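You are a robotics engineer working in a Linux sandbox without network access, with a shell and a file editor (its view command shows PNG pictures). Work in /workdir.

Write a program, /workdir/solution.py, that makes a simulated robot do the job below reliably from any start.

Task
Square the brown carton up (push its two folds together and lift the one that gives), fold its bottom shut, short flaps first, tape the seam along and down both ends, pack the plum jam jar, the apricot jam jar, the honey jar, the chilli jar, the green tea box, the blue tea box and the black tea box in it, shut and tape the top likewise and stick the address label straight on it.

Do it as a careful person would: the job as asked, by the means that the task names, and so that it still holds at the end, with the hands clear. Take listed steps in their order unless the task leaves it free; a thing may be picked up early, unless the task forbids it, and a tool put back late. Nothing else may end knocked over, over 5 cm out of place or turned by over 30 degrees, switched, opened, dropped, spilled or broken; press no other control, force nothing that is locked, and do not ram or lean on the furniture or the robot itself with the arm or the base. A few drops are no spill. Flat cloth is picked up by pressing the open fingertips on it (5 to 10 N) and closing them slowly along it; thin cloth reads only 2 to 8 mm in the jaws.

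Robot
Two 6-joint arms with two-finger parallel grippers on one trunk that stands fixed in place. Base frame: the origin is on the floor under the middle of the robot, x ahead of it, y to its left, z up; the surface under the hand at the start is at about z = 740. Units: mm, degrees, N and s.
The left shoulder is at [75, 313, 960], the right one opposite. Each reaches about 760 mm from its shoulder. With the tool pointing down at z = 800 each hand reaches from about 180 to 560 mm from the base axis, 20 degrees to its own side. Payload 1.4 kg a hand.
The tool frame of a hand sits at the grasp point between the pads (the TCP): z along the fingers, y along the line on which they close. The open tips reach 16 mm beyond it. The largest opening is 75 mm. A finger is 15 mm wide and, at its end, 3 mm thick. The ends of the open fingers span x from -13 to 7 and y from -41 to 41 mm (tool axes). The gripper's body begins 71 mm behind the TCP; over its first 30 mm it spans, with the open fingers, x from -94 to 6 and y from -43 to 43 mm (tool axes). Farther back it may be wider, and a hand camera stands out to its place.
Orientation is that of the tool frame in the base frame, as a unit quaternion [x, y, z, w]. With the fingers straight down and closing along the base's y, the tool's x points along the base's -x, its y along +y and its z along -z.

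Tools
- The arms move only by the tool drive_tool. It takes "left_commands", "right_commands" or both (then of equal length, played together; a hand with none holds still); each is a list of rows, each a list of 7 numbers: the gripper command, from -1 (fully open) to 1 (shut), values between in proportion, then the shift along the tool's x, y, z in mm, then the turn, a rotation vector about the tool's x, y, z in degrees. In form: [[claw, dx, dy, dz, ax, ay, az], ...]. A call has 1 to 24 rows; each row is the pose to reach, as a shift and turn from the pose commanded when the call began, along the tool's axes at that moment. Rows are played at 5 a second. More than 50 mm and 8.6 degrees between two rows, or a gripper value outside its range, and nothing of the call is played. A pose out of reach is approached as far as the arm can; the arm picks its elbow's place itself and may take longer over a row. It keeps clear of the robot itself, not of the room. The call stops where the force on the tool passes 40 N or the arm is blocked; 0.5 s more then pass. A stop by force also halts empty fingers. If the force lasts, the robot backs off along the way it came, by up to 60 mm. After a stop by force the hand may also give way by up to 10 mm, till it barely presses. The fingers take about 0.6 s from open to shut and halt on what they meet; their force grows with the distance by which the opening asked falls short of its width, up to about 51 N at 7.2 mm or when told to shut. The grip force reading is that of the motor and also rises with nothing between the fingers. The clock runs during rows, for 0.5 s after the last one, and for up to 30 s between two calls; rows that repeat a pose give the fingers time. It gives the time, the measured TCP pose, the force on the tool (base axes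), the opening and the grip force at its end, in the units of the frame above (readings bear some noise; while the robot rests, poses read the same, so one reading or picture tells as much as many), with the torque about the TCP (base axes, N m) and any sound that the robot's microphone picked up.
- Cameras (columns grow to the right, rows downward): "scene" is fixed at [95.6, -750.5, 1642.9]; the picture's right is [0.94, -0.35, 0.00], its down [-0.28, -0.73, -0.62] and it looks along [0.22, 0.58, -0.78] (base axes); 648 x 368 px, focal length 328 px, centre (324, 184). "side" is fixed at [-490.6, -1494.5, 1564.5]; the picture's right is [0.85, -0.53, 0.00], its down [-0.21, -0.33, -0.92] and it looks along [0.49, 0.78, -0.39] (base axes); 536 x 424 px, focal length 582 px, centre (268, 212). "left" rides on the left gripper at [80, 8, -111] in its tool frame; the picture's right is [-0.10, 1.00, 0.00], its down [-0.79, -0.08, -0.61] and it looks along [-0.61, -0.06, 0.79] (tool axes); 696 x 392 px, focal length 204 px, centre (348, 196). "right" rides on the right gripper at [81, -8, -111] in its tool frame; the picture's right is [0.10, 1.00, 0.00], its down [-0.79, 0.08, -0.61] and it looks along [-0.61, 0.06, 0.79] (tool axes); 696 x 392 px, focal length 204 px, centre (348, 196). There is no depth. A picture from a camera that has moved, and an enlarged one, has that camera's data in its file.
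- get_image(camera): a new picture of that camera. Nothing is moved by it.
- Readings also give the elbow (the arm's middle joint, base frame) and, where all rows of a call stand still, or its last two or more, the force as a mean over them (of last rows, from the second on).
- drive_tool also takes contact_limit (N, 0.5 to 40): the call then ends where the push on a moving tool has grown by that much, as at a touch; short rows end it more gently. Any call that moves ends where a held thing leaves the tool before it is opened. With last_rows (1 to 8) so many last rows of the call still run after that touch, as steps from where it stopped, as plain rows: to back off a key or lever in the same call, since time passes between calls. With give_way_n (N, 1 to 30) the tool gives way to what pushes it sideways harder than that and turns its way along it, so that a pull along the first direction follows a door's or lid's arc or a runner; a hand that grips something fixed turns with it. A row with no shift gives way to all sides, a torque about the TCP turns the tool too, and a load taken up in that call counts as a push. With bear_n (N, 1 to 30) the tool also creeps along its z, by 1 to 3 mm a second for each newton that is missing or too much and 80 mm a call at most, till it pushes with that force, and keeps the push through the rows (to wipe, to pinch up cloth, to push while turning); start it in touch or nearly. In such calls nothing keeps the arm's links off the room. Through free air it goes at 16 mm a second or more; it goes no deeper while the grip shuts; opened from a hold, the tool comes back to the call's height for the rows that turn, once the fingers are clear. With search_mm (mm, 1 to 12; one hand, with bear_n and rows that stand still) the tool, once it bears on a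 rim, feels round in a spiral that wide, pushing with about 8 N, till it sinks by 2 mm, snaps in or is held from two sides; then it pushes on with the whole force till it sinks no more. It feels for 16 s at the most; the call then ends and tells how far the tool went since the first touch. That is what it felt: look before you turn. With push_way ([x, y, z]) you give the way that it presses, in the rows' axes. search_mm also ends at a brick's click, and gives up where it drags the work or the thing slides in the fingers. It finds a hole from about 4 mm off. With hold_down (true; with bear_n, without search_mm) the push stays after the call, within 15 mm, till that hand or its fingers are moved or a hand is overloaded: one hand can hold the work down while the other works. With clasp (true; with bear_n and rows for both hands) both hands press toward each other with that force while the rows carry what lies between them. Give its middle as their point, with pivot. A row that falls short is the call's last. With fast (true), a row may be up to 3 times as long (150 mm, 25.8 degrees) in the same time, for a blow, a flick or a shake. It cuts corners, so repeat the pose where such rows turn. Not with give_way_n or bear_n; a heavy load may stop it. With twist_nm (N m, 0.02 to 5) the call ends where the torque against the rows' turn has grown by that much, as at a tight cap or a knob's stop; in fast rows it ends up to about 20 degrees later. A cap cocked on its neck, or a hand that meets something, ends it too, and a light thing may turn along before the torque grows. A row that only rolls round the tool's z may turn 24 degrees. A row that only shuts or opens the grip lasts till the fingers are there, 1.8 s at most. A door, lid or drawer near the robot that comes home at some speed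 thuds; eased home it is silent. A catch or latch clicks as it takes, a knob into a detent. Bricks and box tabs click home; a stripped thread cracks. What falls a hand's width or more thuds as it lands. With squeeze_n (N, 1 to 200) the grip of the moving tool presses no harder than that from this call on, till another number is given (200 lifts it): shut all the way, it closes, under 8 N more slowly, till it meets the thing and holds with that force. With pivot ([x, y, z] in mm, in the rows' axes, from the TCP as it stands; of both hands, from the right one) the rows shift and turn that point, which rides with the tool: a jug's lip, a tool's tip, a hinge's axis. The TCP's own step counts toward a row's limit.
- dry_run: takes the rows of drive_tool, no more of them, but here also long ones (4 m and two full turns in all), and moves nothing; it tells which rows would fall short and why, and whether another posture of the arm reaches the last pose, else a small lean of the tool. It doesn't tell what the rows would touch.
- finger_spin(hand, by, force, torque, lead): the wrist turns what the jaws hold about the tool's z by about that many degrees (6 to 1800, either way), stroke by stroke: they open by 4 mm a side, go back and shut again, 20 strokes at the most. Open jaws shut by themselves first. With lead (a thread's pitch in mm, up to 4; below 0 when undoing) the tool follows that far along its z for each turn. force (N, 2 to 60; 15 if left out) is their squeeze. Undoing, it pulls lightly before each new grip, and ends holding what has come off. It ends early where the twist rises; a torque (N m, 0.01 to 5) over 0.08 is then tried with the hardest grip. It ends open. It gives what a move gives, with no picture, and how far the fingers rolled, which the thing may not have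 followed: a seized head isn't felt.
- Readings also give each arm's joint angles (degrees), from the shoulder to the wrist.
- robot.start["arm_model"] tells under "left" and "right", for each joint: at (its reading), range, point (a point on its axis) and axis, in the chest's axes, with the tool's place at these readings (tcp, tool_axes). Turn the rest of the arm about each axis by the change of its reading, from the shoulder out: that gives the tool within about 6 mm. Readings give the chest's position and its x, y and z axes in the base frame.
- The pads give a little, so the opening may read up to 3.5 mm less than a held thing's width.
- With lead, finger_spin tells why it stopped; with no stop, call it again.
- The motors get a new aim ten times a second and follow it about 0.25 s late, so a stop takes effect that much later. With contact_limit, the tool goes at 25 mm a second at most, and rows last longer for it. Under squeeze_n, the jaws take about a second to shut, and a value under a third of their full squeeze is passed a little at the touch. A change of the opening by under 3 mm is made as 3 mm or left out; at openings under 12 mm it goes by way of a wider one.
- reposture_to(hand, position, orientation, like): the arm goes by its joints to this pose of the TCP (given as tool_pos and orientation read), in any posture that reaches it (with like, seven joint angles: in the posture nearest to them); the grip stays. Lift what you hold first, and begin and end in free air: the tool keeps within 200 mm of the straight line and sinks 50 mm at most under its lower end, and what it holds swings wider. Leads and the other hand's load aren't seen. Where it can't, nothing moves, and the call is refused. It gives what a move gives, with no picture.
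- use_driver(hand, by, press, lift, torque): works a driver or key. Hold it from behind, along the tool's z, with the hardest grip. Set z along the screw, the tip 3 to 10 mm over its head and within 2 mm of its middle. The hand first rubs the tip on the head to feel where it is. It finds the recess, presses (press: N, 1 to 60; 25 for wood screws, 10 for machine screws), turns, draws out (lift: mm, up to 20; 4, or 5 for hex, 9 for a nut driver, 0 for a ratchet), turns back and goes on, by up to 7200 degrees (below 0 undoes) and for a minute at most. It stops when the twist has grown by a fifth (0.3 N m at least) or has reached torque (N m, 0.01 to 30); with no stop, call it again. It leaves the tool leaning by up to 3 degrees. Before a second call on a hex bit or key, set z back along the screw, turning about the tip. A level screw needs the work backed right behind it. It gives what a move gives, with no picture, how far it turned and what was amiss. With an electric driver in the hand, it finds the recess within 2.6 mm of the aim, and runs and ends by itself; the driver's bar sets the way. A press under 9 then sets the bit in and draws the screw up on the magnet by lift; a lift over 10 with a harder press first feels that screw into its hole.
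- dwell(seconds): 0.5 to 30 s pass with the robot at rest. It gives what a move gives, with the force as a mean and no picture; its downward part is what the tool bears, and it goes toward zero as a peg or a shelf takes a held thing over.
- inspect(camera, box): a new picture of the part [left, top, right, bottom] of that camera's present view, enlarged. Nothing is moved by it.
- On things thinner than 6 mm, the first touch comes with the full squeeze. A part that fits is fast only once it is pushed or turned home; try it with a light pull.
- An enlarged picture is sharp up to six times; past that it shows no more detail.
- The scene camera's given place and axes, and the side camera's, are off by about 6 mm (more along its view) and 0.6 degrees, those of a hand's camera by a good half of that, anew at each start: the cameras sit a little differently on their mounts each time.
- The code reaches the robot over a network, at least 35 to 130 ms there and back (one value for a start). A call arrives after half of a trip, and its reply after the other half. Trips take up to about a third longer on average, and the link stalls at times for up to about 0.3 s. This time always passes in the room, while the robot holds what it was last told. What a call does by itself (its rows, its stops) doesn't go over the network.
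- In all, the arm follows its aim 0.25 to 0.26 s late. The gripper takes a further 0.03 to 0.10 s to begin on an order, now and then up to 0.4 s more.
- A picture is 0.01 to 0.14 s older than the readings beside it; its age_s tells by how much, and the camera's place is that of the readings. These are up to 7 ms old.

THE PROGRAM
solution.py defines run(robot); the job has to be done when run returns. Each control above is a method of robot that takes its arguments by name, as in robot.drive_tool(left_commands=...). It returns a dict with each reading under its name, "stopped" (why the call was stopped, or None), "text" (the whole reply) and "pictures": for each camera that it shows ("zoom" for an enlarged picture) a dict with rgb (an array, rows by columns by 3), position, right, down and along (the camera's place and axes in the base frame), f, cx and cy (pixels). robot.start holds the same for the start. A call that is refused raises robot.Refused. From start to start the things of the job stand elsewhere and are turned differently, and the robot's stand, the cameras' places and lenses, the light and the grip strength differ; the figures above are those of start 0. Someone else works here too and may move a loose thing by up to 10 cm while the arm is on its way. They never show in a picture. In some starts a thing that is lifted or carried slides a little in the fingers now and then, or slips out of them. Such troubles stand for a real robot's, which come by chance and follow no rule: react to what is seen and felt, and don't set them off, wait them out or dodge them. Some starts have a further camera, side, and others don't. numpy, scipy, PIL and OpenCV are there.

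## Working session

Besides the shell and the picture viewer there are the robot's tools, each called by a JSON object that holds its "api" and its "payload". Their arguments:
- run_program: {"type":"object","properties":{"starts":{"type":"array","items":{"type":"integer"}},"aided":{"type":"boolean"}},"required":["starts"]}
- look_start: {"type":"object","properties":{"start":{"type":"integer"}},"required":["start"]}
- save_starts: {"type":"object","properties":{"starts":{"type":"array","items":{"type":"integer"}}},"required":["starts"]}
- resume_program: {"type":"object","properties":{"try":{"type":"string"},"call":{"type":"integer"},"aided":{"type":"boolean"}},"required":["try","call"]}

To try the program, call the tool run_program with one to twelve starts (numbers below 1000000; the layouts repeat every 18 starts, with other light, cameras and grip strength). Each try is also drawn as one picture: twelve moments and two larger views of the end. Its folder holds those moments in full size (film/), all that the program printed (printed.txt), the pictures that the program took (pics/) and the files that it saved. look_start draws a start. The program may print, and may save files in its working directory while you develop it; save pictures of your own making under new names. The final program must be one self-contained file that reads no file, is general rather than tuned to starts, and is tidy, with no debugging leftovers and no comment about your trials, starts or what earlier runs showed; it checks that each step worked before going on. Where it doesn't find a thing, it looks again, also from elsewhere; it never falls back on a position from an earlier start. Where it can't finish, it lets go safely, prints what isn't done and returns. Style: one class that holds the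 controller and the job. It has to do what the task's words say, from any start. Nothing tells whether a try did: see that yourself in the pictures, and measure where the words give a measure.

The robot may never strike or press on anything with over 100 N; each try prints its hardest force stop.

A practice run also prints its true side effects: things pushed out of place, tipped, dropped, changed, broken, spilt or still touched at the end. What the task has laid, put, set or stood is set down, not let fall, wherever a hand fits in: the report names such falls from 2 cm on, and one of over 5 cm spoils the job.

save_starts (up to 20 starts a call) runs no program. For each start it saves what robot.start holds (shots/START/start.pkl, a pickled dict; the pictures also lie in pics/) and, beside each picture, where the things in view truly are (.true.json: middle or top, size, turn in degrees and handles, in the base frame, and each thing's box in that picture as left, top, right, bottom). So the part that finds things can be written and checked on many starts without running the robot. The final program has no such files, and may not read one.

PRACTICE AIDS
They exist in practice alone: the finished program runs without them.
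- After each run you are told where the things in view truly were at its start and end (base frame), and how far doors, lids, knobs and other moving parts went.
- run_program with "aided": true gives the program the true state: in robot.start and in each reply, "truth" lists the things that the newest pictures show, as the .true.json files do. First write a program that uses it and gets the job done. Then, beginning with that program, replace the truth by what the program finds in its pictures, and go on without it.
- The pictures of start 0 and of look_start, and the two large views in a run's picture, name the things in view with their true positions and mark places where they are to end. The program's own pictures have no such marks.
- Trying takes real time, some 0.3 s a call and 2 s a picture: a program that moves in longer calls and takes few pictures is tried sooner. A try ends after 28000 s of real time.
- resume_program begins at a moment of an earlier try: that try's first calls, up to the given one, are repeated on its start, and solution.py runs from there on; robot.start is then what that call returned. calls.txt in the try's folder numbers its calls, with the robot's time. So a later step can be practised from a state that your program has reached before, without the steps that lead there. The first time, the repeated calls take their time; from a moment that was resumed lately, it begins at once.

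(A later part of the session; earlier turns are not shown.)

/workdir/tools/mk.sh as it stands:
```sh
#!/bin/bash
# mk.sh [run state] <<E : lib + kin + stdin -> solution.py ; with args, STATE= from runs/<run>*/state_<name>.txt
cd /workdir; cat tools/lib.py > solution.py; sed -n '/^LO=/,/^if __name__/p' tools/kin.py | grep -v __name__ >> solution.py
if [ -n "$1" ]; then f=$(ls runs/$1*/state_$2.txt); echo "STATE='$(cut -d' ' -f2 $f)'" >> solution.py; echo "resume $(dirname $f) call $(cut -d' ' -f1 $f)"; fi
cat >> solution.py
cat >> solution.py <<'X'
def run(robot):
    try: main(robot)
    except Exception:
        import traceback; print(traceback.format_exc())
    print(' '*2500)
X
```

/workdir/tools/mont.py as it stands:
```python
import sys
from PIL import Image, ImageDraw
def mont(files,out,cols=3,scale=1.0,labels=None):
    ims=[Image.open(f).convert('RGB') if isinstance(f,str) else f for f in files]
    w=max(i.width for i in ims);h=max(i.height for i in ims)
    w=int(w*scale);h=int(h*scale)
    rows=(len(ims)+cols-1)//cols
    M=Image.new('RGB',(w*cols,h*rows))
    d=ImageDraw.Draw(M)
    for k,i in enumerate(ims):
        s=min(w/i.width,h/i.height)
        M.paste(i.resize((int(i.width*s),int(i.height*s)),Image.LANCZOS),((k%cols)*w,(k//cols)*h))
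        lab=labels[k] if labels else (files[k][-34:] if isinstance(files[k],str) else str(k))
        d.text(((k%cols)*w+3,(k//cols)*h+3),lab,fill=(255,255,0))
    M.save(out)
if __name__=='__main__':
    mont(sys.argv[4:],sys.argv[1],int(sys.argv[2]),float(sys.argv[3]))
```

```bash
cd /workdir; cat src/c_motion.py src/d_views.py src/dev.py src/mk.sh
```

```text
class Packer:
    """The controller of both arms, their cameras, and the job."""

    def __init__(self, robot):
        self.robot = robot
        self.reply = robot.start
        self.random = np.random.default_rng(0)
        self.left, self.right = self.new_arm("left", -1), self.new_arm("right", 1)
        self.arms = (self.left, self.right)
        self.heard = []
        self.white = {}         # the table's colour as each camera shows it
        self.edge = 160.0       # x of the table's near edge, at its nearest until it is seen
        self.carton = None
        self.gun = None
        self.feeder = None
        self.goods = []

    # ------------------------------------------------------------ arm control

    def new_arm(self, name, side):
        """errors: offsets of the joints (6), of the base (3) and of the camera's mount (3 + 3)."""
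        arm = SimpleNamespace(name=name, side=side, errors=np.zeros(15), way=np.zeros(6), trim=np.zeros(6))
        self.carry(arm)
        (p, R), picture = self.reading(arm)[:2], self.robot.start["pictures"][name]
        arm.camera = Pose(R.T @ (picture["position"] - p), R.T @ camera_axes(picture))
        arm.command = self.reading(arm)._replace(grip=min(self.width(arm), OPEN))
        arm.aim = self.pose(arm)._replace(grip=arm.command.grip)
        return arm

    @staticmethod
    def carry(arm, balls=np.zeros((0, 4)), weight=0.0, centre=np.zeros(3), point=vec(0, 0, 16)):
        """Tell an arm what it holds: its outline, its weight and where that acts, and its working point."""
        arm.cargo, arm.weight, arm.centre, arm.point = balls, weight, centre, point

    def other(self, arm):
        return self.right if arm is self.left else self.left

    def width(self, arm):
        return self.reply[arm.name + "_gripper_width"]

    def reading(self, arm):
        return Pose(vec(*self.reply[arm.name + "_tool_pos"]),
                    Rotation.from_quat(self.reply[arm.name + "_orientation"]).as_matrix())

    def joints(self, arm):
        return inverse(arm.side, *self.reading(arm)[:2])

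    @staticmethod
    def true_pose(arm, q):
        p, R, _ = forward(arm.side, q + arm.errors[:6] + SAG * gravity(q))
        return Pose(p + arm.errors[6:9], R)

    def pose(self, arm):
        return self.true_pose(arm, self.joints(arm) + PLAY * arm.way)

    @staticmethod
    def exact(arm, p, R):
        """The joint readings for true poses, whether within the limits or not."""
        q = inverse(arm.side, p - arm.errors[6:9], R) - arm.errors[:6]
        return q - SAG * gravity(q)

    def solve(self, arm, pose):
        """The joint readings that come nearest to a true pose."""
        q = self.exact(arm, pose.p, pose.R)
        if slack(q) > 2:
            return q

        def miss(x):
            got = self.true_pose(arm, x)
            return np.r_[got.p - pose.p, 1.5 * rotvec(got.R @ pose.R.T)]

        return least_squares(miss, np.clip(q, LOW + 2.1, HIGH - 2.1), bounds=(LOW + 2, HIGH - 2), xtol=1e-4).x

    def reachable(self, arm, pose, spare=6):
        """The pose, its wrist leant toward the shoulder as far as reach demands."""
        across = np.cross((pose.p - shoulder(arm.side)) * (1, 1, 0), Z)
        axes = rot(across, np.arange(0., 62, 2)) @ pose.R
        room = np.minimum(slack(self.exact(arm, pose.p, axes)), spare)
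        return pose._replace(R=axes[room.argmax()])

    @staticmethod
    def order(arm, q, force):
        """The pose to command so that the soft joints come to q and the tool exerts a force."""
        q = (q + arm.way * (FRICTION - PLAY) + DROOP * gravity(q) + arm.trim
             + yielding(arm.side, q, force, arm.point) + yielding(arm.side, q, Z * arm.weight, arm.centre))
        return Pose(*forward(arm.side, np.clip(q, LOW + (.5, .5, -4, .5, .5, .5), HIGH - (.5, .5, -4, .5, .5, .5)))[:2])

    def call(self, control, **arguments):
        try:
            reply = getattr(self.robot, control)(**arguments)
        except self.robot.Refused as refusal:
            raise RuntimeError(f"{control} was refused: {refusal}")
        if "left_tool_pos" in reply:
            self.reply = reply
        self.heard += [line for line in reply["text"].splitlines() if line.startswith("heard")]
        return reply

    def send(self, orders, **options):
        """Play (arm, commanded poses) pairs together. Raises if a call ends before its last row."""
        rows = [[] for _ in orders]
        for k in range(len(orders[0][1])):
            spans = [(poses[k - 1] if k else arm.command, poses[k]) for arm, poses in orders]
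            parts = int(max(max(length(b.p - a.p) / 49, length(rotvec(a.R.T @ b.R)) / 8.4) for a, b in spans)) + 1
            for row, (a, b) in zip(rows, spans):
                row += [between(a, b, (i + 1) / parts) for i in range(parts)]
        for first in range(0, len(rows[0]), 24):
            for (arm, _), row in zip(orders, rows):
                p, R = arm.command[:2]
                options[arm.name + "_commands"] = [
                    np.r_[1 - 2 * to.grip / OPEN, R.T @ (to.p - p), rotvec(R.T @ to.R)].tolist()
                    for to in row[first:first + 24]]
                arm.command = row[first:first + 24][-1]
            reply = self.call("drive_tool", **options)
            short = [line for line in reply["text"].splitlines() if "out of reach" in line or "would meet" in line]
            if reply["stopped"] or short:
                for arm, _ in orders:
                    arm.command = self.reading(arm)._replace(grip=arm.command.grip)
                    arm.aim = self.pose(arm)._replace(grip=arm.command.grip)
                raise RuntimeError(reply["stopped"] or short[0])

    def go(self, left=None, right=None, step=30, turn=6, hold=0, settle=0):
        """Move either hand or both along straight lines through true poses."""
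        paths = [(arm, [arm.aim] + ([way] if isinstance(way, Pose) else list(way)))
                 for arm, way in zip(self.arms, (left, right)) if way is not None]
        stations = [[] for _ in paths]
        for k in range(1, len(paths[0][1])):
            for _, way in paths:
                if way[k].grip is None:
                    way[k] = way[k]._replace(grip=way[k - 1].grip)
            spans = [way[k - 1:k + 1] for _, way in paths]
            parts = int(max(max(length(b.p - a.p) / step, length(rotvec(a.R.T @ b.R)) / turn,
                                length(b.force - a.force) / 2) for a, b in spans) - 1e-6) + 1
            for row, (a, b) in zip(stations, spans):
                row += [between(a, b, (i + 1) / parts) for i in range(parts)]
        orders = []
        for (arm, way), row in zip(paths, stations):
            arm.trim, last, poses = np.zeros(6), self.solve(arm, arm.aim), []
            for pose in row:
                q = self.solve(arm, pose)
                moves = abs(q - last) > .08
                arm.way, last = np.where(moves, np.sign(q - last), arm.way), np.where(moves, q, last)
                poses.append(self.order(arm, q, pose.force)._replace(grip=pose.grip))
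            arm.aim = way[-1]
            orders.append((arm, poses + poses[-1:] * hold))
        self.send(orders)
        for _ in range(settle):
            self.settle(*[arm for arm, _ in paths])

    def drive(self, arm, way, **options):
        self.go(**{arm.name: way}, **options)

    def settle(self, *arms):
        """Take out what the joints' friction has left of the way to the aim."""
        orders = []
        for arm in arms:
            q = self.solve(arm, arm.aim)
            now, goal = self.pose(arm), self.true_pose(arm, q)
            if length(now.p - goal.p) > 2.5 or length(rotvec(now.R.T @ goal.R)) > 1:
                error = q - self.joints(arm) - PLAY * arm.way
                moves = abs(error) > (.15, .25, .25, .3, .3, .5)
                arm.way, arm.trim = np.where(moves, np.sign(error), arm.way), arm.trim + .8 * error * moves
                orders.append((arm, [self.order(arm, q, arm.aim.force)._replace(grip=arm.aim.grip)] * 2))
        if orders:
            self.send(orders)

    def jaws(self, arm, width, squeeze=200):
        """Work the fingers alone and give their opening once they are at rest."""
        arm.aim = arm.aim._replace(grip=width)
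        for _ in range(4):
            before = self.width(arm)
            self.send([(arm, [arm.command._replace(grip=width)])], squeeze_n=squeeze)
            if abs(self.width(arm) - before) < 1 or abs(self.width(arm) - width) < 1:
                break
        return self.width(arm)

    def wait(self, seconds):
        self.call("dwell", seconds=seconds)

    # ------------------------------------------------------------ keeping clear

    def outline(self, arm, q, width):
        """The arm at N sets of joint readings, as convex groups of balls, each (N, count, 4)."""
        p, R, chain = forward(arm.side, q + arm.errors[:6])
        p = p + arm.errors[6:9]
        top, elbow, bend, wrist, centre = (point + arm.errors[6:9] for point in chain)
        hand = hand_balls(arm.side, width) + ([arm.cargo] if len(arm.cargo) else [])
        groups = [(p[:, None] + balls[:, :3] @ R.transpose(0, 2, 1), balls[:, 3]) for balls in hand]
        out = np.cross(unit(centre - wrist), level(arm.side * q[:, 0] + 90))
        for a, b, radius, count in ((centre + 50 * out, centre + 70 * out, 38, 2), (wrist, centre, 30, 3),
                                    (bend, wrist, 36, 5), (elbow, bend, 42, 2), (top, elbow, 35, 5)):
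            groups.append((a[:, None] + (b - a)[:, None] * np.linspace(0, 1, count)[:, None], radius))
        return [np.dstack([points, np.broadcast_to(radius, points.shape[:2])]) for points, radius in groups]

    def clearance(self, arm, q, width, blocks, partner=True):
        """The least room at N sets of joint readings: to the table, the blocks and the robot itself."""
        groups = self.outline(arm, q, width)
        balls, front = np.hstack(groups), np.hstack(groups[:-3])
        room = [balls[..., 2] - balls[..., 3] - TABLE, gap(front, PLATFORM) - 20, gap(front, MAST) - 40]
        room += [gap(balls, block) for block in blocks]
        room.append(self.apart(front, groups[-1]) - 5)
        if partner:
            other = self.other(arm)
            theirs = np.hstack(self.outline(other, self.joints(other)[None], other.aim.grip))
            room.append(self.apart(balls[:, ::2], theirs[:, ::2]) - 55)
        return np.hstack(room).min(1)

    @staticmethod
    def apart(a, b):
        distance = length(a[:, :, None, :3] - b[:, None, :, :3]) - a[:, :, None, 3] - b[:, None, :, 3]
        return distance.min(2)

    def route(self, arm, goal, width, margin=25):
        """Joint readings that lead from the arm's aim to a goal and keep clear of everything."""
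        start, blocks = self.solve(arm, arm.aim), self.obstacles()
        ends = self.clearance(arm, np.array([start, goal]), width, blocks)

        def densely(stops):
            return np.vstack([np.linspace(a, b, int(abs((b - a) * (1.6, 1.6, 1.3, 1, 1, .7)).max() / 6) + 2)[1:]
                              for a, b in zip(stops, stops[1:])])

        def excess(path):
            from_ends = abs(path[:, None] - (start, goal)).max(2)
            need = np.minimum((ends - 2 + .7 * np.maximum(from_ends - 3, 0)).min(1), margin)
            return np.maximum(need - self.clearance(arm, path, width, blocks), 0).sum()

        def raised(q, height):
            p, R = self.true_pose(arm, q)[:2]
            return self.solve(arm, self.reachable(arm, Pose(p + Z * max(height - p[2], 10), R)))

        options = [[]]
        for height in (900, 970, 1030, 1090):
            a, b = raised(start, height), raised(goal, height)
            options += [[a], [b], [a, b]]
        tried = []
        for attempt in range(300):
            if attempt < len(options):
                stops = options[attempt]
            else:
                stops = min(tried, key=lambda entry: entry[0])[1] or [(start + goal) / 2]
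                stops = stops if len(stops) > 2 or attempt % 3 else [stops[0], (stops[0] + stops[-1]) / 2, stops[-1]]
                stops = [np.clip(q + self.random.normal(0, 9, 6), LOW + 5, HIGH - 5) for q in stops]
            path = densely([start, *stops, goal])
            tried.append((excess(path), stops, path))
            if tried[-1][0] == 0:
                return path
        worst, _, path = min(tried, key=lambda entry: entry[0])
        if worst > 30:
            raise RuntimeError(f"the {arm.name} hand finds no free way")
        return path

    def move(self, arm, pose, step=45, hold=0, settle=0):
        """Take a hand to a pose by a way that keeps clear of everything."""
        grip = arm.aim.grip if pose.grip is None else pose.grip
        path = self.route(arm, self.solve(arm, pose), max(grip, arm.aim.grip, self.width(arm)))
        way = [self.true_pose(arm, q)._replace(grip=grip) for q in path[:-1]]
        self.drive(arm, way + [pose], step=step, turn=8, hold=hold, settle=settle)

    def rest_pose(self, arm):
        p = shoulder(arm.side) + (235, -20 * arm.side, 60)
        return self.reachable(arm, Pose(p, leaning(-X, 10)))

    def rest(self, *arms):
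        for arm in arms:
            if length(arm.aim.p - self.rest_pose(arm).p) > 30:
                self.move(arm, self.rest_pose(arm))

    # ------------------------------------------------------------ taking pictures

    def viewpoints(self, arm, target, distance, count=1, steep=50, spread=False):
        """Poses from which the hand camera shows a target clear of the fingers.

        A single one lies near the arm's present posture; several lie far from each other, in
        the eye's place or, with spread, in the joints.
        """
        n = 1500
        rise = self.random.uniform(steep, 90, n)
        gaze = -level(self.random.uniform(0, 360, n)) * cos(rise)[:, None] - Z * sin(rise)[:, None]
        eye = target - gaze * distance * self.random.uniform(.9, 1.1, (n, 1))
        R = frame(gaze, level(self.random.uniform(0, 360, n))) @ frame(vec(-sin(17), 0, cos(17)), X).T
        p = eye - R @ arm.camera.p
        q = self.exact(arm, p, R)
        keep = np.flatnonzero(slack(q) > 8)
        keep = keep[self.clearance(arm, q[keep], SHUT, self.obstacles()) > 35] if len(keep) else keep
        if not len(keep):
            raise RuntimeError(f"the {arm.name} hand finds no place to look from")
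        here = self.solve(arm, arm.aim)
        chosen = [keep[length(q[keep] - here).argmin()]]
        place = q * (1, 1, 1, 1.5, 1.5, .8) if spread else eye
        while len(chosen) < count:
            chosen.append(keep[length(place[keep, None] - place[chosen]).min(1).argmax()])
        tour = chosen[:1]
        for _ in chosen[1:]:
            tour.append(min(set(chosen) - set(tour), key=lambda k: abs(q[k] - q[tour[-1]]).max(), default=tour[0]))
        return [Pose(p[k], R[k]) for k in tour]

    def aim_camera(self, view):
        """Set a view's place and axes from its joint readings and the arm's calibration."""
        arm = view.arm
        p, R = self.true_pose(arm, view.q)[:2]
        view.p = p + R @ (arm.camera.p + arm.errors[9:12])
        view.R = R @ Rotation.from_rotvec(arm.errors[12:], degrees=True).as_matrix() @ arm.camera.R
        return view

    def photo(self, arm, around=None):
        """A picture of a hand camera, enlarged round the given points if any."""
        lens = self.robot.start["pictures"][arm.name]
        if around is None:
            picture = self.call("get_image", camera=arm.name)["pictures"][arm.name]
        else:
            size = vec(*lens["rgb"].shape[1::-1])
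            whole = SimpleNamespace(arm=arm, q=self.joints(arm), f=lens["f"], middle=vec(lens["cx"], lens["cy"]))
            seen = np.clip(project(self.aim_camera(whole), around), 0, size)
            half = size / 2 * np.clip((np.ptp(seen, axis=0) / size).max(), .25, 1)
            middle = np.clip((seen.min(0) + seen.max(0)) / 2, half, size - half)
            box = [int(value) for value in (*(middle - half), *(middle + half))]
            picture = self.call("inspect", camera=arm.name, box=box)["pictures"]["zoom"]
        R = camera_axes(picture) @ arm.camera.R.T
        q = inverse(arm.side, picture["position"] - R @ arm.camera.p, R) + PLAY * arm.way
        view = SimpleNamespace(arm=arm, q=q, rgb=picture["rgb"], f=picture["f"],
                               middle=vec(picture["cx"], picture["cy"]))
        view.robot = [(each, self.joints(each), self.width(each)) for each in self.arms]
        return self.aim_camera(view)

    def photos(self, arm, target, distance, count=1, around=None, **options):
        views = []
        for pose in self.viewpoints(arm, target, distance, count, **options):
            self.move(arm, pose._replace(grip=SHUT), hold=2)
            views.append(self.photo(arm, around))
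        return views

    def obstacles(self):
        """What stands round the table, and what is known to be on it."""
        axes = np.eye(3)
        blocks = [Block(vec(self.edge + 510, -50, 873), rot(Y, 33), vec(5, 290, 162)),
                  Block(vec(self.edge + 720, 0, 1000), axes, vec(100, 1000, 600)),
                  Block(vec(500, 850, 740), axes, vec(400, 220, 140)),
                  Block(vec(500, -900, 740), axes, vec(400, 220, 100))]
        if self.carton is None:
            return blocks + [Block(vec(500, 0, TABLE), axes, vec(350, 700, 75))]
        return blocks


# ================= development harness (not part of the final program)
import pickle, traceback
np.set_printoptions(precision=1, suppress=True, linewidth=200)
class Dev(Packer):
    def __init__(s, robot, state=None):
        s.n = 0; s.truth = {}; s.shots = []; s.loud = True
        if state:
            d = pickle.loads(bytes.fromhex(state)); s.__dict__.update(d); s.robot = robot; s.reply = robot.start; s.shots = []
        else: super().__init__(robot)
        s.note(robot.start)
    def note(s, r):
        for t in r.get('truth') or []: s.truth[t['name']] = t
    def call(s, control, **kw):
        s.n += 1; r = super().call(control, **kw); s.note(r)
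        if control in ('drive_tool', 'dwell', 'reposture_to'):
            for l in r['text'].split('\n'):
                if l.strip() and not l.startswith(('left_', 'right_', 'chest', 'time', 'left joints', 'right joints')) and l.replace('heard:', '').replace('rip', '').strip(', '): print('  ##', s.n, l[:200])
        return r
    def photo(s, arm, around=None):
        v = super().photo(arm, around)
        s.shots.append(dict(n=s.n, hand=arm.name, q=v.q, f=v.f, middle=v.middle, robot=[(a.name, q, w) for a, q, w in v.robot], errors=[a.errors.copy() for a in s.arms], tag=getattr(s, 'tag', ''),
                            truth={k: {a: t[a] for a in ('centre', 'top', 'yaw', 'tilt', 'now', 'handles') if a in t} for k, t in s.truth.items()}, fresh=[t['name'] for t in s.reply.get('truth') or []],
                            carton=s.carton and dict(vars(s.carton)), edge=s.edge))
        return v
    def mark(s, name):
        d = {k: v for k, v in vars(s).items() if k not in ('robot', 'reply', 'shots')}
        open(f'state_{name}.txt', 'w').write(f'{s.n} ' + pickle.dumps(d).hex())
    def save(s):
        pickle.dump(dict(shots=s.shots, camera=[tuple(a.camera[:2]) for a in s.arms], truth=s.truth), open('shots.pkl', 'wb'))
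    def show(s, tag='', arms=None):
        for a in arms or s.arms:
            p, R = s.pose(a)[:2]
            print(f"[{s.n}] {tag} t={s.reply['time']:.0f} {a.name[0]} p={p} e={p - a.aim.p} r={rotvec(R @ a.aim.R.T)} F={vec(*s.reply[a.name + '_wrist_force'])} w={s.width(a)} q={s.joints(a).round().astype(int)}")
def run(robot):
    d = Dev(robot, globals().get('STATE'))
    try: main(d)
    except Exception: print(traceback.format_exc()[-1500:]); d.show('FAIL')
    d.save(); print(' ' * 2500)
#!/bin/bash
# mk.sh final | mk.sh MAINFILE [run state]
cd /workdir; cat src/[a-k]_*.py > solution.py
if [ "$1" = final ]; then cat src/z_run.py >> solution.py; exit; fi
cat src/dev.py >> solution.py
if [ -n "$2" ]; then f=$(ls runs/$2*/state_$3.txt); echo "STATE='$(cut -d' ' -f2 $f)'" >> solution.py; echo "resume $(dirname $f) call $(cut -d' ' -f1 $f)"; fi
cat $1 >> solution.py
```

```bash
cd /workdir; for f in sq turn flap gun2 tape; do echo "#### $f"; cat tools/$f.py; done
```

```text
#### sq
def square(d):
    robot=d.robot; O,u,v=carton_frame(d)
    P=lambda a,b,c:O+a*u+b*v+c*Z
    RL=rot(v,-20)@frame(-Z,-v); RR=rot(v,12)@rot(u,-25)@frame(-Z,-v)
    def look(tag,z=0):
        d.zoom('scene',P(-100,0,80),650) if z else d.pic('scene'); print(tag,end=''); d.angles()
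    d.go(left=tip(P(135,-25,150),RL),right=tip(P(-300,-35,150),RR),quiet=True)
    d.go(left=tip(P(128,-25,15),RL),right=tip(P(-300,-35,20),RR),settle=1,quiet=True)
    d.go(left=tip(P(128,-25,-6),RL),right=tip(P(-300,-35,3),RR),step=5,quiet=True)
    L=lambda F:tip(P(122,-25,-6),RL,1,-F*u)
    d.go(left=L(5),right=tip(P(-292,-35,3),RR,1,5*u),step=6,quiet=True)
    def arc(a,F,R=RR):
        Q=A(-120-170*cos(a),-35,170*sin(a)+1); w=unit((120-Q[0])*u-(Q[2]-4)*Z)
        return tip(P(*Q),R,1,F*w)
    d.go(left=L(7),right=arc(7,7),step=8); 
    d.go(left=L(26),right=arc(7,26),step=8,hold=3); look('ramp')
    S=[(12,24),(18,18),(25,13),(35,9),(45,7),(60,5),(75,4),(90,4)]
    d.go(left=[L(F) for a,F in S[:3]],right=[arc(a,F) for a,F in S[:3]],step=10); look('25',1)
    RR=rot(v,20)@rot(u,-25)@frame(-Z,-v)
    d.go(left=[L(F) for a,F in S[3:]],right=[arc(a,F,RR) for a,F in S[3:]],step=14); look('90',1)
    assert d.truth['brown carton']['tilt']<6
    R2=rot(v,-60)@frame(-Z,-v)
    d.go(left=tip(P(122,-15,15),rot(v,-30)@frame(-Z,-v)),step=8,quiet=True)
    d.go(left=[tip(P(60,-15,12),rot(v,-35)@frame(-Z,-v)),tip(P(-5,-15,8),R2)],right=[tip(P(-185,-20,160),RR),tip(P(-245,-20,160),RR)],step=10);look('lean',1)
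    arc=lambda a,u0=-240,r=160:tip(P(u0-r*cos(a),-20,r*sin(a)),RR)
    d.go(right=[arc(a) for a in range(90,146,5)],step=12); look('top',1); dwell(d,30)
    d.go(right=[arc(a) for a in range(140,69,-10)],step=20,quiet=True); look('rest',1)
    d.go(left=[tip(P(40,-15,30),R2),tip(P(60,-15,230),RL)],right=[tip(P(-330,-20,200),RR)]*2,quiet=True)
    look('clear'); d.mark('sq'); return True
#### turn
def tube(C,u,b): T=rot(u,b); return A(C),T@np.column_stack([u,np.cross(u,Z),Z])
def clasp(h,Q,u,pitch,gap=0,F=0,half=120,lean=42,roll=0):
    s=1 if h=='left' else -1; v=np.cross(u,Z)
    dd=v*cos(pitch)-Z*sin(pitch); z=-s*u*sin(lean)+dd*cos(lean)
    R=frame(z,-v*sin(pitch)-Z*cos(pitch))@rot(Z,roll)
    return Q+s*u*(half+gap+2)-R@A(0,0,16),R,1,-s*u*F
def turn(d,Q0,u0,Q1,u1,lift,half=120,F=6,p0=35,p1=100,look=lambda:0):
    both=lambda *L:{h:[clasp(h,*a,half=half) for a in L] for h in H}
    d.go(**both((Q0+Z*150,u0,60,60)),quiet=True)
    d.go(**both((Q0+Z*20,u0,p0,25),(Q0,u0,p0,20)),hold=2,settle=1)
    d.go(**both((Q0,u0,p0,0),(Q0,u0,p0,0,F)),step=8,hold=2); look()
    L=[]
    for t in np.linspace(0,1,9):
        Q=Q0+(Q1-Q0)*t; Q[2]=lift(90*t)+15
        L.append((Q,unit(u0+(u1-u0)*t),p0+(p1-p0)*t,0,F))
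    for k in(L[:1],L[1:3],L[3:5],L[5:7],L[7:]): d.go(**both(*k),step=15,turn=4,hold=1); look()
    d.go(**both((Q1-Z*5,u1,p1,0,F)),step=5,hold=1); look()
    d.go(**both((Q1,u1,p1,0,0),(Q1,u1,p1,25,0)),step=10,quiet=True)
    d.go(**both((Q1+Z*50,u1,70,80,0)),quiet=True)
#### flap
def standing(d):
    t=d.truth['brown carton inside']; a=np.radians(t['yaw']+90); v=A(np.cos(a),np.sin(a),0); u=np.cross(Z,v)
    k=d.truth['brown carton right wall']['now']
    return A(*t['top'][:2],740)-87*cos(k)*u,u,v
def on_flap(Hh,n,a,r,R,F=0,off=0,w=0):
    """fingertips on the outside of the flap hinged at Hh with outward normal n"""
    f=Z*cos(a)-n*sin(a); m=n*cos(a)+Z*sin(a)
    K=A([[x,y,16] for x in(-6,7) for y in(-3-w/2,3+w/2)])@R.T
    return Hh+f*r+m*(1.75+off)-R[:,2]*16+m*((R[:,2]*16)@m-(K@m).min()),R,1-w/37.5,-m*F
def flap_poses(C,u,top):
    v=np.cross(u,Z); P=lambda a,b,c:C+a*u+b*v+(top+c)*Z
    RS=lambda l:frame(-Z*cos(l)+u*sin(l),u); RH=frame(-Z*cos(40)-u*sin(40),u)
    f=dict(P=P)
    f['sl']=lambda a,F=0,off=0:on_flap(P(121.7,0,-3.5),u,a,60,RH,F,off,70)
    f['sr']=lambda a,F=0,off=0:on_flap(P(-121.7,0,-3.5),-u,a,60,RS(np.interp(a,[30,100],[28,12])),F,off,70)
    RW=rot(u,-20)@frame(-Z,-v); RK=frame(-Z*cos(58)-u*sin(58),u)
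    f['keep']=lambda a,F=0,off=0:on_flap(P(121.7,0,-3.5),u,a,56,RK,F,off,50)
    def wedge(a,F=0,z=0,g=-1):
        r=np.interp(a,[65,93],[70,78])
        return tip(P(-121.7+r*sin(a)+40+np.interp(a,[65,93],[0,5]),16,-1.7+r*cos(a)+z),RW,g,-F*Z)
    f['wedge']=wedge
    def pinch(s,a,g,back=0,F=0):
        T=rot(u,-s*a); R=T@frame(-Z*cos(73)-u*sin(73),u)
        return P(0,86.8*s,0)+T@(103*u+64*Z)-R[:,2]*back,R,g,-F*Z
    f['pinch']=pinch
    f['near']=lambda a,F=0,z=0:(tip(P(-50,-86.8+60*sin(a),1.7+60*cos(a)+z),RW)[0],RW,-1,-F*(Z*sin(a)-v*cos(a)))
    RF=frame(-Z*cos(48)-u*sin(48),u)
    f['far']=lambda a,F=0,z=0,s=60,w=45:(tip(P(s,86.8-62*sin(a)+1.7*cos(a)-w/2,1.7+62*cos(a)+z),RF)[0],RF,1-w/37.5,-F*(Z*sin(a)+v*cos(a)))
    return f
def up(w,dz,du=0): return (w[0]+Z*dz+du,w[1],w[2])
def flaps(d,top,look):
    C,u,v=standing(d); f=flap_poses(C,u,top); now=lambda n:d.truth[f'brown carton {n} {"bottom" if top>150 else "top"} flap']['now']
    d.go(left=[up(f['sl'](-15,0,25),70),f['sl'](-15,0,15)],right=[up(f['sr'](-15,0,15),70),f['sr'](-15,0,10)],hold=1,quiet=True)
    for S in(np.linspace(0,48,5),np.linspace(60,112,5)):
        d.go(left=[f['sl'](a,min(a/10,4.5)) for a in S],right=[f['sr'](a,min(a/10,4.5)) for a in S],step=15,hold=1); look('short')
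        assert now('left')>25
    dwell(d,18)
    S=(100,85,70,55); d.go(left=[f['sl'](a,0,6) for a in S]+[up(f['sl'](55,0,6),75,u*40)],right=[f['sr'](a,0,6) for a in S]+[up(f['sr'](55,0,6),40)],quiet=True); look('rest'); d.mark('short')
def longs(d,top,look,goal=None):
    C,u,v=standing(d); f=flap_poses(C,u,top); now=lambda n:d.truth[f'brown carton {n} {"bottom" if top>150 else "top"} flap']['now']
    d.go(right=f['wedge'](65,0,25),left=f['keep'](65,0,15),quiet=True)
    d.go(left=[f['keep'](a,F) for a,F in((70,0),(80,4),(100,4.5))],step=10,hold=1,quiet=True); d.settle('right')
    d.go(right=[f['wedge'](a,F) for a,F in((65,0),(75,3),(85,3.5),(93,3.5))],step=8,hold=1); look('wedge')
    d.go(left=[f['keep'](92,1),f['keep'](85,0,8),up(f['keep'](85,0,8),40,u*70)],right=[(*f['wedge'](91,5.5)[:3],-5.5*Z+u*1)]*3,step=15); look('wedged')
    for s,n in((-1,'front'),(1,'back')):
        pinch=lambda *a:f['pinch'](s,*a)
        d.go(left=pinch(0,-.6,60),settle=1,quiet=True)
        d.go(left=pinch(0,-.6),step=15,quiet=True); d.go(left=pinch(0,1),hold=3,quiet=True)
        d.go(left=[pinch(a,1,0,4) for a in(0,15,30,42)],step=10,turn=4,hold=1); look(n); assert now(n)>25
        if s<0:
            d.go(right=[f['wedge'](93,0,0,.3),f['wedge'](93,0,0,1),f['wedge'](93,0,70,1)],quiet=True)
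            if goal:
                y0=np.degrees(np.arctan2(v[1],v[0])); S=[flap_poses(C+(goal[0]-C)*t,rot(Z,y0+(goal[1]-y0)*t)@Y,top) for t in np.linspace(0,1,7)[1:]]
                d.go(left=[g['pinch'](s,42,1,0,2) for g in S],right=[g['wedge'](93,0,70,1) for g in S],step=12,turn=3,hold=2); look('swung')
                C=goal[0]; u=rot(Z,goal[1])@Y; v=np.cross(u,Z); f=S[-1]
        d.go(left=[pinch(a,1,0,4) for a in(55,65,72)],step=10,turn=4,hold=1,quiet=True)
        if s<0:
            d.go(right=f['near'](72,0,30),settle=1,quiet=True); d.go(right=[f['near'](72),f['near'](72,6)],step=10,hold=1)
            d.go(left=pinch(70,.6),hold=2,quiet=True); d.go(left=[pinch(66,.6,25),pinch(60,.6,60)],quiet=True); look('taken')
            d.go(right=[f['near'](80,7),f['near'](90,11)],step=8,hold=1); look('near')
        else:
            dwell(d,10)
            d.go(left=[pinch(a,1,0,2) for a in(60,45)],step=10,turn=5,quiet=True); d.go(left=pinch(42,.3),hold=2,quiet=True); d.go(left=pinch(42,.3,60),quiet=True); look('rest')
    d.go(left=[up(f['far'](38,0,35),0,u*70+v*6),up(f['far'](38,0,35),0,v*6)],settle=1,quiet=True)
    d.go(left=[f['far'](a,F) for a,F in((38,0),(45,6),(60,7),(75,8),(86,9),(90,18))],step=8,hold=1); look('far')
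    d.go(right=[f['near'](90),f['near'](90,0,30),up(f['near'](90,0,60),0,-u*150)],quiet=True); look('held'); d.mark('folded')

def top_poses(C,u):
    f=flap_poses(C,u,102.5); P=f['P']; v=np.cross(u,Z); RW=rot(u,-28)@frame(-Z,-v); RF=frame(-Z*cos(36)-u*sin(36),u)
    f['sr']=lambda a,F=0,off=0:on_flap(P(-121.7,16,-3.5),-u,a,62,RW,F,off,0)
    def sweep(s,a,F=0,z=0,off=0,at=60,w=45):
        l=np.interp(a,[54,75],[48,36]) if s<0 else 42; RF=frame(-Z*cos(l)-u*sin(l),u)
        n=Z*sin(a)+s*v*cos(a); return (tip(P(at,s*(86.8-62*sin(a)+(1.7+off)*cos(a)-w/2),1.7*sin(a)+62*cos(a)+z),RF)[0],RF,1-w/37.5,-F*n)
    f['sweep']=sweep
    return f
def close_top(d,look):
    C,u,v=upright(d); f=top_poses(C,u); W=f['sweep']
    d.move(left=up(f['sl'](-15,0,25),70),right=up(f['sr'](-15,0,15),70)); d.go(left=f['sl'](-15,0,15),right=f['sr'](-15,0,10),hold=1,quiet=True)
    for S in(np.linspace(0,48,5),np.linspace(60,106,5)):
        d.go(left=[f['sl'](a,min(a/10,4.5)) for a in S],right=[f['sr'](a,min(a/10,4.5)) for a in S],step=15,hold=1); look('short')
    dwell(d,22)
    S=(100,85,70,50); d.go(left=[f['sl'](a,0,6) for a in S]+[up(f['sl'](50,0,6),60,u*30)],right=[f['sr'](a,0,6) for a in S]+[up(f['sr'](50,0,6),40)],quiet=True); look('rest'); d.mark('short')
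def longs_top(d,look):
    C,u,v=upright(d); f=top_poses(C,u); W=f['sweep']
    d.go(right=f['wedge'](60,0,25),left=f['keep'](60,0,15),quiet=True)
    d.go(left=[f['keep'](a,F) for a,F in((65,0),(80,4),(100,4.5))],step=10,hold=1,quiet=True); d.settle('right')
    d.go(right=[f['wedge'](a,F) for a,F in((60,0),(75,3),(85,3.5),(93,3.5))],step=8,hold=1); look('wedge')
    d.go(left=[f['keep'](92,1),f['keep'](85,0,8),up(f['keep'](85,0,8),70,u*50)],right=[(*f['wedge'](100,5.5)[:3],-F*Z+u*1.5) for F in(6,9,11)],step=15); look('wedged')
    d.go(left=[W(-1,0,0,50,12,90),W(-1,0,0,0,12,90)],settle=1,quiet=True)
    d.go(left=[W(-1,a,F,0,0,90) for a,F in((0,0),(8,6),(20,8),(33,8),(45,8),(54,8))],step=8,hold=2); look('near45'); d.mark('near45')
    d.go(right=[f['wedge'](100,0,0,-1),f['wedge'](93,0,0,.3),f['wedge'](93,0,0,1),f['wedge'](93,0,80,1)],quiet=True); look('left')
    d.go(left=[W(-1,a,F,0,0,90) for a,F in((62,9),(75,10),(88,11))],step=8,hold=1); look('near88')
    d.go(right=f['near'](88,0,30),settle=1,quiet=True); d.go(right=[f['near'](88),f['near'](90,14)],step=10,hold=1)
    d.go(left=[W(-1,88,0,0,0,90),W(-1,88,0,100,0,90),W(1,0,0,50,12),W(1,0,0,0,12)],settle=1,quiet=True); look('taken')
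    d.go(left=[W(1,a,F) for a,F in((0,0),(8,6),(20,7),(33,7),(45,7))],step=8,hold=1); look('far45')
    d.go(left=[W(1,a,F) for a,F in((60,7),(75,8),(86,9),(90,18))],step=8,hold=1); look('far')
    d.go(right=[f['near'](90),f['near'](90,0,30),up(f['near'](90,0,70),0,-u*50-v*80)],quiet=True); look('held'); d.mark('folded')
#### gun2
ROLLER=A(231,-34,0); STD=(A(44,0,-7),rot(Y,-20)@DOWN); FLIP=(A(46,0,-7),frame(A(sin(8),0,-cos(8)),X))
def hand_on(G,RG,g): return G+RG@g[0],RG@g[1]
def gun_now(d,g=FLIP):
    p,R=d.pose('right'); RG=R@g[1].T
    return p-RG@g[0],RG
def take_gun(d,G,RG,g):
    p,R=hand_on(G,RG,g)
    d.go(right=[(p-R[:,2]*130,R,-1),(p-R[:,2]*45,R,-.3),(p,R)],settle=1,step=20,quiet=True); d.go(right=(None,None,1),hold=4,quiet=True)
    d.mass['right']=(.45,g[1].T@(A(105,15,0)-g[0])); d.at['right']=g[1].T@(ROLLER-g[0])
    d.go(right=(p+Z*50,R),step=15)
def put_gun(d,G,RG,g):
    p,R=hand_on(G,RG,g)
    d.go(right=[(p+Z*50,R),(p+Z*8,R)],step=15,settle=1,quiet=True); d.go(right=(p-Z*2,R),step=5,quiet=True)
    d.mass['right']=(0,np.zeros(3)); d.at['right']=A(0,0,16)
    d.go(right=(p,R),hold=1,quiet=True); d.go(right=(p,R,-.3),hold=2,quiet=True); d.go(right=(p-R[:,2]*130,R),quiet=True)
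def gun_pose(p,t,e,F=(0,0,0),g=FLIP):
    """roller centre p, travel t, handle elevation e"""
    RG=frame(np.cross(Z,t),-(t*cos(e)+Z*sin(e)))
    return (*hand_on(p-RG@ROLLER,RG,g),1,A(F))
PARK=(A(299,-473,769),rot(Z,51))
#### tape
def fetch_gun(d,C,u,top):
    v=np.cross(u,Z); p,R=hand_on(*PARK,FLIP); d.go(right=[(A(380,-300,1000),DOWN),(p+Z*200,R)],quiet=True)
    take_gun(d,*PARK,FLIP); d.go(right=(p+Z*200,R),step=20,quiet=True)
    d.move(right=gun_pose(C+Z*(top+70)-200*u,u,85),step=20); d.go(right=gun_pose(C+Z*(top-20)-175*u,u,92),step=20,quiet=True)
def tape(d,top,look,N=6.5):
    C,u,v=standing(d); f=flap_poses(C,u,top); P=f['P']
    def at(): G,RG=gun_now(d); return (G+RG@ROLLER-P(0,0,0))@np.column_stack([u,v,Z])
    G=lambda a,z,e,F=(0,0,0):gun_pose(P(a,0,z),u,e,F)
    d.go(right=G(-150,-50,94),settle=2,quiet=True)
    d.go(right=[G(-130,-50,94),G(-130,-50,94,N*u),G(-130,-50,94,N*u),G(-130,-10,94,N*u)],step=8,hold=1,quiet=True); print('wall',at())
    for z in range(-5,40,5):
        d.go(right=G(-130,z,94,2*u),step=8,hold=1,quiet=True); print(z,at())
        if at()[0]>-119: break
    d.go(right=[G(-112,16,92),G(-110,14,92,-N*Z)],step=6,hold=1,quiet=True); print('down',at()); look('down')
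    d.go(right=[G(-60,14,86,-8*Z),G(-15,14,84,-10*Z)],step=8,hold=1,quiet=True); print('half',at())
    n=unit(v*cos(30)+u*sin(30)); RA=frame(-Z*cos(45)-n*sin(45),n*cos(60)+np.cross(Z,n)*sin(60))
    anchor=lambda z,F=0:tip(P(20,68,1.7+z),RA,1,-F*Z)
    d.go(left=[f['far'](90),f['far'](90,0,25),up(anchor(30),0,u*25),anchor(10)],quiet=True); d.go(left=[anchor(0),anchor(0,15)],step=8,hold=1); look('anchor')
    d.go(right=[G(60,14,62,-8*Z),G(108,14,45,-N*Z)],step=8,turn=3,hold=1,quiet=True); print('end',at())
    d.go(right=[G(112,14,42),G(130,14,42),G(138,0,42),G(134,-10,42)],step=8,hold=1,quiet=True); print('round',at())
    d.go(right=[G(131,-10,42,-N*u),G(131,-10,42,-N*u),G(131,-50,40,-N*u)],step=8,hold=1,quiet=True); print('wall',at()); look('wall'); d.mark('wall')
    d.go(right=G(131,-50,58,-3*u),turn=3,hold=1,quiet=True); print('tilt',at())
    for a in(140,150,165,180): d.go(right=G(a,-55,58),step=8,hold=1,quiet=True); print(a,at())
    look('off')
    d.go(right=[G(180,50,62),G(60,50,80),G(-170,50,90)],step=20,quiet=True); d.go(left=[anchor(0),anchor(40)],quiet=True); d.mark('taped')
```

```bash
cd /workdir; for f in flip pack label data fake lay; do echo "#### $f"; cat tools/$f.py; done; cat tools/last.sh
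```

```text
#### flip
def tumble(d,Q0,u0,Q1,u1,ahead,p0,p1,half=85,F=6,look=lambda:0):
    both=lambda *L:{h:[clasp(h,*a,half=half) for a in L] for h in H}
    below=Q0[2]-740
    d.go(**both((Q0+Z*20,u0,p0,25),(Q0,u0,p0,20)),hold=2,settle=1)
    d.go(**both((Q0,u0,p0,0),(Q0,u0,p0,0,F)),step=8,hold=2); look()
    L=[]
    for t in np.linspace(0,1,9):
        Q=Q0+(Q1-Q0)*t; Q[2]=740+ahead*sin(90*t)+below*cos(90*t)+12
        L.append((Q,unit(u0+(u1-u0)*t),p0+(p1-p0)*t,0,F))
    for k in(L[:3],L[3:6],L[6:]): d.go(**both(*k),step=15,turn=4,hold=1,quiet=True); look()
    Q1=A(*Q1[:2],740+ahead)
    d.go(**both((Q1-Z*5,u1,p1,0,F)),step=5,hold=1); look()
    d.go(**both((Q1,u1,p1,0,0),(Q1,u1,p1,25,0)),step=10,quiet=True)
def flip(d,look):
    t=d.truth['brown carton inside']; C=A(*t['top'][:2],740); a=rot(Z,t['yaw'])@Y; b=np.cross(a,Z)
    Q0=C-45*b+123*Z
    d.move(**{h:clasp(h,Q0+Z*110,a,55,70,half=85) for h in H})
    tumble(d,Q0,a,A(435,-50,0),Y,165,60,95,look=look); d.mark('end')
    tumble(d,A(415,-50,860),Y,A(415,-50,0),Y,84,25,102,look=look)
    d.go(**{h:[clasp(h,A(415,-50,850),Y,80,70,half=85),clasp(h,A(400,-50,960),Y,60,120,half=85)] for h in H},quiet=True); look(); d.mark('upright')
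#### pack
def upright(d):
    t=d.truth['brown carton']; u=-rot(Z,t['yaw'])@X
    if u[1]-u[0]<0: u=-u
    n=rot(Z,t['yaw']-90)@X
    return A(*t['centre'][:2],740)+87*n,u,np.cross(u,Z)
def margin(h,p,R):
    q,m=ik(h,p,R); return min(m,q[2]-25,160-q[2])
def lean(h,p,R,*a):
    t=np.cross(unit((p-A(60,300 if h=='left' else -300,0))*[1,1,0]),Z)
    for k in range(0,60,2):
        if margin(h,p,rot(t,k)@R)>7: break
    return (p,rot(t,k)@R,*a)
def drag(d,C1,yaw1):
    C,u,v=upright(d); y0=np.degrees(np.arctan2(v[1],v[0]))
    def pinch(t,g,back=0):
        u=rot(Z,y0+(yaw1-y0)*t)@Y; v=np.cross(u,Z); R=frame(-Z*cos(25)-u*sin(25),u)
        return C+(C1-C)*t+87*v+30*u+175*Z-R[:,2]*back,R,g
    d.move(left=pinch(0,-.3,70)); d.go(left=pinch(0,-.3,40),settle=1,quiet=True); d.go(left=pinch(0,-.3),step=15,quiet=True); d.go(left=pinch(0,1),hold=3,quiet=True)
    d.go(left=[pinch(t,1) for t in np.linspace(0,1,6)[1:]],step=15,turn=4,settle=1); d.go(left=pinch(1,.3),hold=2,quiet=True); d.go(left=pinch(1,.3,70),quiet=True)
def grasp(top,x,tilt,depth=14):
    R=frame(-Z*cos(tilt)-x*sin(tilt),x)
    return top-Z*(depth-7*cos(tilt))-R[:,2]*9,R
def item(d,n):
    t=d.truth[n]; return A(*t['centre'][:2],740+t['size'][2]),t['size'],t['yaw']
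def others(d,n):
    B={}
    for k,t in d.truth.items():
        if k.endswith(('jar','box')) and k!=n: B[k]=(A(t['centre']),rot(Z,t['yaw']),A(t['size'])/2*(.93 if 'jar' in k else 1))
    C,u,v=upright(d); B['carton']=(C+Z*93,np.column_stack([u,v,Z]),A(124,90,94))
    return B
def room(d,h,pose,w,B):
    P,N=arm_points(d,h,ik(h,*pose[:2])[0],w)
    return min(min(box_dist(P,*b).min() for b in B.values()),np.maximum(P[:,0]-P[:,3]-175,P[:,2]-P[:,3]-900).min())
def best(d,n,tilts,depth=14):
    top,size,yaw=item(d,n); B=others(d,n); out=[]
    for tilt in tilts:
        for a in (range(0,360,10) if 'jar' in n else (yaw,yaw+180) if len(tilts)==1 else yaw+np.arange(4)*90):
            g=grasp(top,rot(Z,a)@X,tilt,depth); m=margin('left',*g)
            if m>6: out.append((min(room(d,'left',g,70,B),25)+min(m,25)*.3,a,tilt))
    return max(out) if out else (-99,0,0)
def take(d,g,look):
    p,R=g; d.go(left=lean('left',A(*d.aim['left'][0][:2],1030),d.aim['left'][1]),quiet=True); d.move(left=lean('left',A(*p[:2],1020),R,-.85)); d.go(left=lean('left',p+Z*35,R),settle=1,quiet=True); d.go(left=(p,R),step=15,settle=1,quiet=True)
    t0=d.r['time']; d.jaws('left',1,squeeze_n=20); print('   t',round(d.r['time']-t0,1),d.r['left_gripper_width'],d.r['left_grip_force'],end=''); d.jaws('left',1); w=d.r['left_gripper_width']; print('   width',w,d.r['left_grip_force']); assert w>30
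    d.go(left=lean('left',p+Z*40,R),step=15,quiet=True); d.go(left=lean('left',p+Z*110,R),quiet=True); return w
def put(d,g,w,open=10):
    p,R=g; d.go(left=lean('left',p+Z*25,R),settle=1,step=20,quiet=True); d.go(left=(p-Z*3,R),step=8,hold=1)
    d.go(left=(p,R),quiet=True); d.jaws('left',1-(w+open)/37.5); d.go(left=lean('left',p+Z*40,R),step=15,quiet=True)
def pack(d,look,only=None):
    C,u,v=upright(d); P=lambda a,b,c:C+a*u+b*v+c*Z
    slots={'jar':[(-58,48,v),(-58,-48,-v),(91,0,u),(54,48,v)],'box':[(-2,46,v),(-2,-46,-v),(52,-46,-v)]}
    for n in sorted([k for k in d.truth if k.endswith(('jar','box'))],key=lambda k:('box' in k,k==only,np.hypot(*(A(d.truth[k]['centre'])[:2]-[60,300])))):
        if only and n!=only: slots[n[-3:]].pop(0); continue
        s,a,tilt=best(d,n,[-8]); print(n,d.truth[n]['size'],round(s),a)
        if s<12:
            s,a,tilt=best(d,n,range(0,70,10),25); print(' fetch',round(s),a,tilt); top,size,yaw=item(d,n)
            w=take(d,grasp(top,rot(Z,a)@X,tilt,25),look)
            g=grasp(A(450,360,top[2]),-X,tilt,25); d.go(left=lean('left',A(*top[:2],1030),d.aim['left'][1]),quiet=True); d.move(left=lean('left',g[0]+Z*210,g[1])); put(d,g,w,20); d.go(left=lean('left',g[0]+Z*110,g[1]),quiet=True); d.pic('left'); look()
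            s,a,tilt=best(d,n,[-8]); print(n,round(s),a)
        top,size,yaw=item(d,n); g=grasp(top,rot(Z,a)@X,-8); w=take(d,g,look)
        a,b,x=slots[n[-3:]].pop(0); p,R=grasp(P(a,b,size[2]+(7 if abs(a)>20 else 3.5)),x,-8)
        d.go(left=lean('left',A(*g[0][:2],1030),g[1]),quiet=True); d.move(left=lean('left',A(*P(np.clip(a,0,70),b*.8,0)[:2],1030),R))
        d.go(left=[lean('left',P(np.clip(a,0,80),b*.9,200),R),lean('left',P(a,b,150),R)],step=20,quiet=True)
        put(d,(p,R),w); d.pic('left'); t=d.truth[n]; print('   at',(A(t['centre'])-C)@np.column_stack([u,v,Z]),t['tilt'],'want',a,b)
        d.go(left=[lean('left',P(a,b,150),R),lean('left',P(np.clip(a,0,80),b*.9,230),R)],quiet=True); look(); d.mark(n.split()[0])
    d.mark('packed')
#### label
def label_pose(tipc,a,phi,psi=0,roll=1,g=1):
    dd=rot(Z,psi)@a; z=dd*cos(phi)-Z*sin(phi)
    return tipc-16*z,frame(z,roll*np.cross(Z,dd)),g
def shift(d,C1,yaw1,F=9,z=55):
    C,u,v=upright(d); y0=np.degrees(np.arctan2(v[1],v[0]))
    both=lambda *L:{h:[clasp(h,C+(C1-C)*t+Z*(z+dz),rot(Z,y0+(yaw1-y0)*t)@Y,75,gap,f,half=122,lean=30) for t,dz,gap,f in L] for h in H}
    d.move(**{h:w[0] for h,w in both((0,90,30,0)).items()})
    d.go(**both((0,0,18,0)),settle=1,quiet=True); d.go(**both((0,0,0,0),(0,0,0,F)),step=8,hold=1)
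    d.go(**both(*[(t,0,0,F) for t in np.linspace(0,1,7)[1:]]),step=12,turn=3,hold=1)
    d.go(**both((1,0,0,0),(1,0,20,0),(1,110,40,0)),quiet=True)
def stick(d,look,th=35):
    C,u,v=upright(d); P=lambda a,b,c:C+a*u+b*v+(102.5+c)*Z
    Lp=lambda a,c,g=1:label_pose(P(a,-42,c),u,th,g=g)
    RP=frame(-Z*cos(30)-u*sin(30),u); press=lambda a,z,F=0,w=44:tip(P(a,-42,z),RP,1-w/37.5,-F*Z)
    d.move(right=Lp(-12,110),left=press(110,70)); d.go(right=Lp(-12,80),settle=2); look('over')
    d.go(right=Lp(-12,64),step=5); look('touch')
    d.go(right=[Lp(-24,45),Lp(-32,25)],step=8); look('mid')
    d.go(right=[Lp(-36,12),Lp(-38,4)],step=8,hold=1); look('low'); d.mark('low')
    d.go(left=press(45,20),settle=1,quiet=True); d.go(left=[press(45,0),press(45,0,8)],step=8,hold=1); look('pressed')
    d.jaws('right',1-14/37.5,squeeze_n=200); look('open')
    p,R,_=Lp(-38,4); d.go(right=(p-R[:,2]*15,R),step=5); look('back15'); d.go(right=(p-R[:,2]*40,R),step=8); look('back40'); d.go(right=(p-R[:,2]*100+Z*30,R),quiet=True); d.mark('free')
    last=45
    for a in(20,-5,-28,-48):
        d.go(left=[press(last,0),press(last,12),press(a,12),press(a,0),press(a,0,8)],step=10,hold=1,quiet=True); last=a; look(a)
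    d.go(left=[press(last,0),press(last,60),press(150,100)],quiet=True); look('done')
#### data
import sys,pickle,glob,numpy as np; sys.path.insert(0,'/workdir'); sys.path.insert(0,'/workdir/tools')
from fake import *
from PIL import Image
def load(run,calibrated=False):
    D=pickle.load(open(f'/workdir/runs/{run}/shots.pkl','rb')); files=[f for f in sorted(glob.glob(f'/workdir/runs/{run}/pics/*.png')) if '/000_' not in f]
    files=files[-len(D['shots']):]
    d=Dev(Fake(int(run.split('start')[1])%18)); d.truth=D['truth']
    for a,c in zip(d.arms,D['camera']): a.camera=Pose(*c)
    V=[]
    for s,f in zip(D['shots'],files):
        if calibrated:
            for a,e in zip(d.arms,s['errors']): a.errors=e
        v=SimpleNamespace(arm=getattr(d,s['hand']),q=s['q'],f=s['f'],middle=s['middle'],rgb=np.asarray(Image.open(f).convert('RGB')),robot=[(getattr(d,n),q,w) for n,q,w in s['robot']],tag=s['tag'],s=s,file=f)
        V.append(d.aim_camera(v))
    return d,V
def mont(ims,cols,scale,out='/workdir/view/a.png'):
    ims=[Image.fromarray(i if i.dtype==np.uint8 else (np.clip(i,0,1)*255).astype('uint8')).convert('RGB') for i in ims]; w,h=int(ims[0].width*scale),int(ims[0].height*scale)
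    M=Image.new('RGB',(w*cols,h*-(-len(ims)//cols)))
    for k,i in enumerate(ims): M.paste(i.resize((w,h),Image.LANCZOS),(k%cols*w,k//cols*h))
    M.save(out)
#### fake
"""offline stand-in robot: perfect tracking, blank pictures"""
import sys,pickle,numpy as np; sys.path.insert(0,'/workdir'); sys.path.insert(0,'/workdir/tools')
from solution import *
from lay import layout
class Fake:
    class Refused(Exception): pass
    def __init__(s,i):
        s.start=dict(pickle.load(open(f'/workdir/shots/{i}/start.pkl','rb'))); s.start['truth']=list(layout(i).values()); s.r=dict(s.start); s.r['truth']=[]; s.t=0
        s.mount={}
        for h in('left','right'):
            R=Rotation.from_quat(s.r[h+'_orientation']).as_matrix(); c=s.start['pictures'][h]; s.mount[h]=(R.T@(c['position']-s.r[h+'_tool_pos']),R.T@camera_axes(c))
    def drive_tool(s,**kw):
        s.r=dict(s.r); s.r['text']=''
        for h in('left','right'):
            if h+'_commands' in kw:
                rows=kw[h+'_commands']; assert len(rows)<=24; row=rows[-1]; R=Rotation.from_quat(s.r[h+'_orientation'])
                s.r[h+'_tool_pos']=s.r[h+'_tool_pos']+R.apply(row[1:4]); s.r[h+'_orientation']=(R*Rotation.from_rotvec(row[4:],degrees=True)).as_quat(); s.r[h+'_gripper_width']=(1-row[0])*37.5
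        s.t+=len(rows)*.2+.6; s.r['time']=s.t; return s.r
    def dwell(s,seconds): s.t+=seconds; s.r['text']=''; return s.r
    def pic(s,h):
        R=Rotation.from_quat(s.r[h+'_orientation']).as_matrix(); c=dict(s.start['pictures'][h]); A=R@s.mount[h][1]
        c.update(position=s.r[h+'_tool_pos']+R@s.mount[h][0],right=A[:,0],down=A[:,1],along=A[:,2]); return c
    def get_image(s,camera): return dict(s.r,pictures={camera:s.pic(camera)})
    def inspect(s,camera,box): return dict(s.r,pictures={'zoom':s.pic(camera)})
#### lay
import json,glob,numpy as np
def layout(i):
    T={}
    for f in glob.glob(f'/workdir/shots/{i}/pics/*.true.json'):
        for t in json.load(open(f))['things']: T[t['name']]=t
    return T
if __name__=='__main__':
  for i in range(18):
    T=layout(i); g=T.get('red tape gun'); l=T.get('address label'); c=T.get('brown carton'); n=T.get('brown carton inside')
    f=lambda p:'%4d,%4d'%tuple(p[:2])
    print(i,'C',c and f(c['centre'])+' %d'%c['yaw'],'| G',g and f(g['handles'][0])+' %d'%g['yaw'],'| L',l and f(l['centre'])+' %d'%l['yaw'],'|',' '.join(f(t['centre']).replace(' ','') for k,t in T.items() if k.endswith(('jar','box'))))
#!/bin/bash
# usage: last.sh [cols scale glob]
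cd /workdir; R=$(ls -dt runs/*/ | head -1); echo $R; date +%T; grep -v '^ *$' $R/printed.txt | cut -c1-${W:-260} | tail -${N:-70}
rm -f view/a.png; F=$(ls $R/pics/*${3}*.png 2>/dev/null| grep -v /000_ | tail -${K:-16}); [ -n "$F" ] && python3 tools/mont.py view/a.png ${1:-4} ${2:-0.7} $F
```

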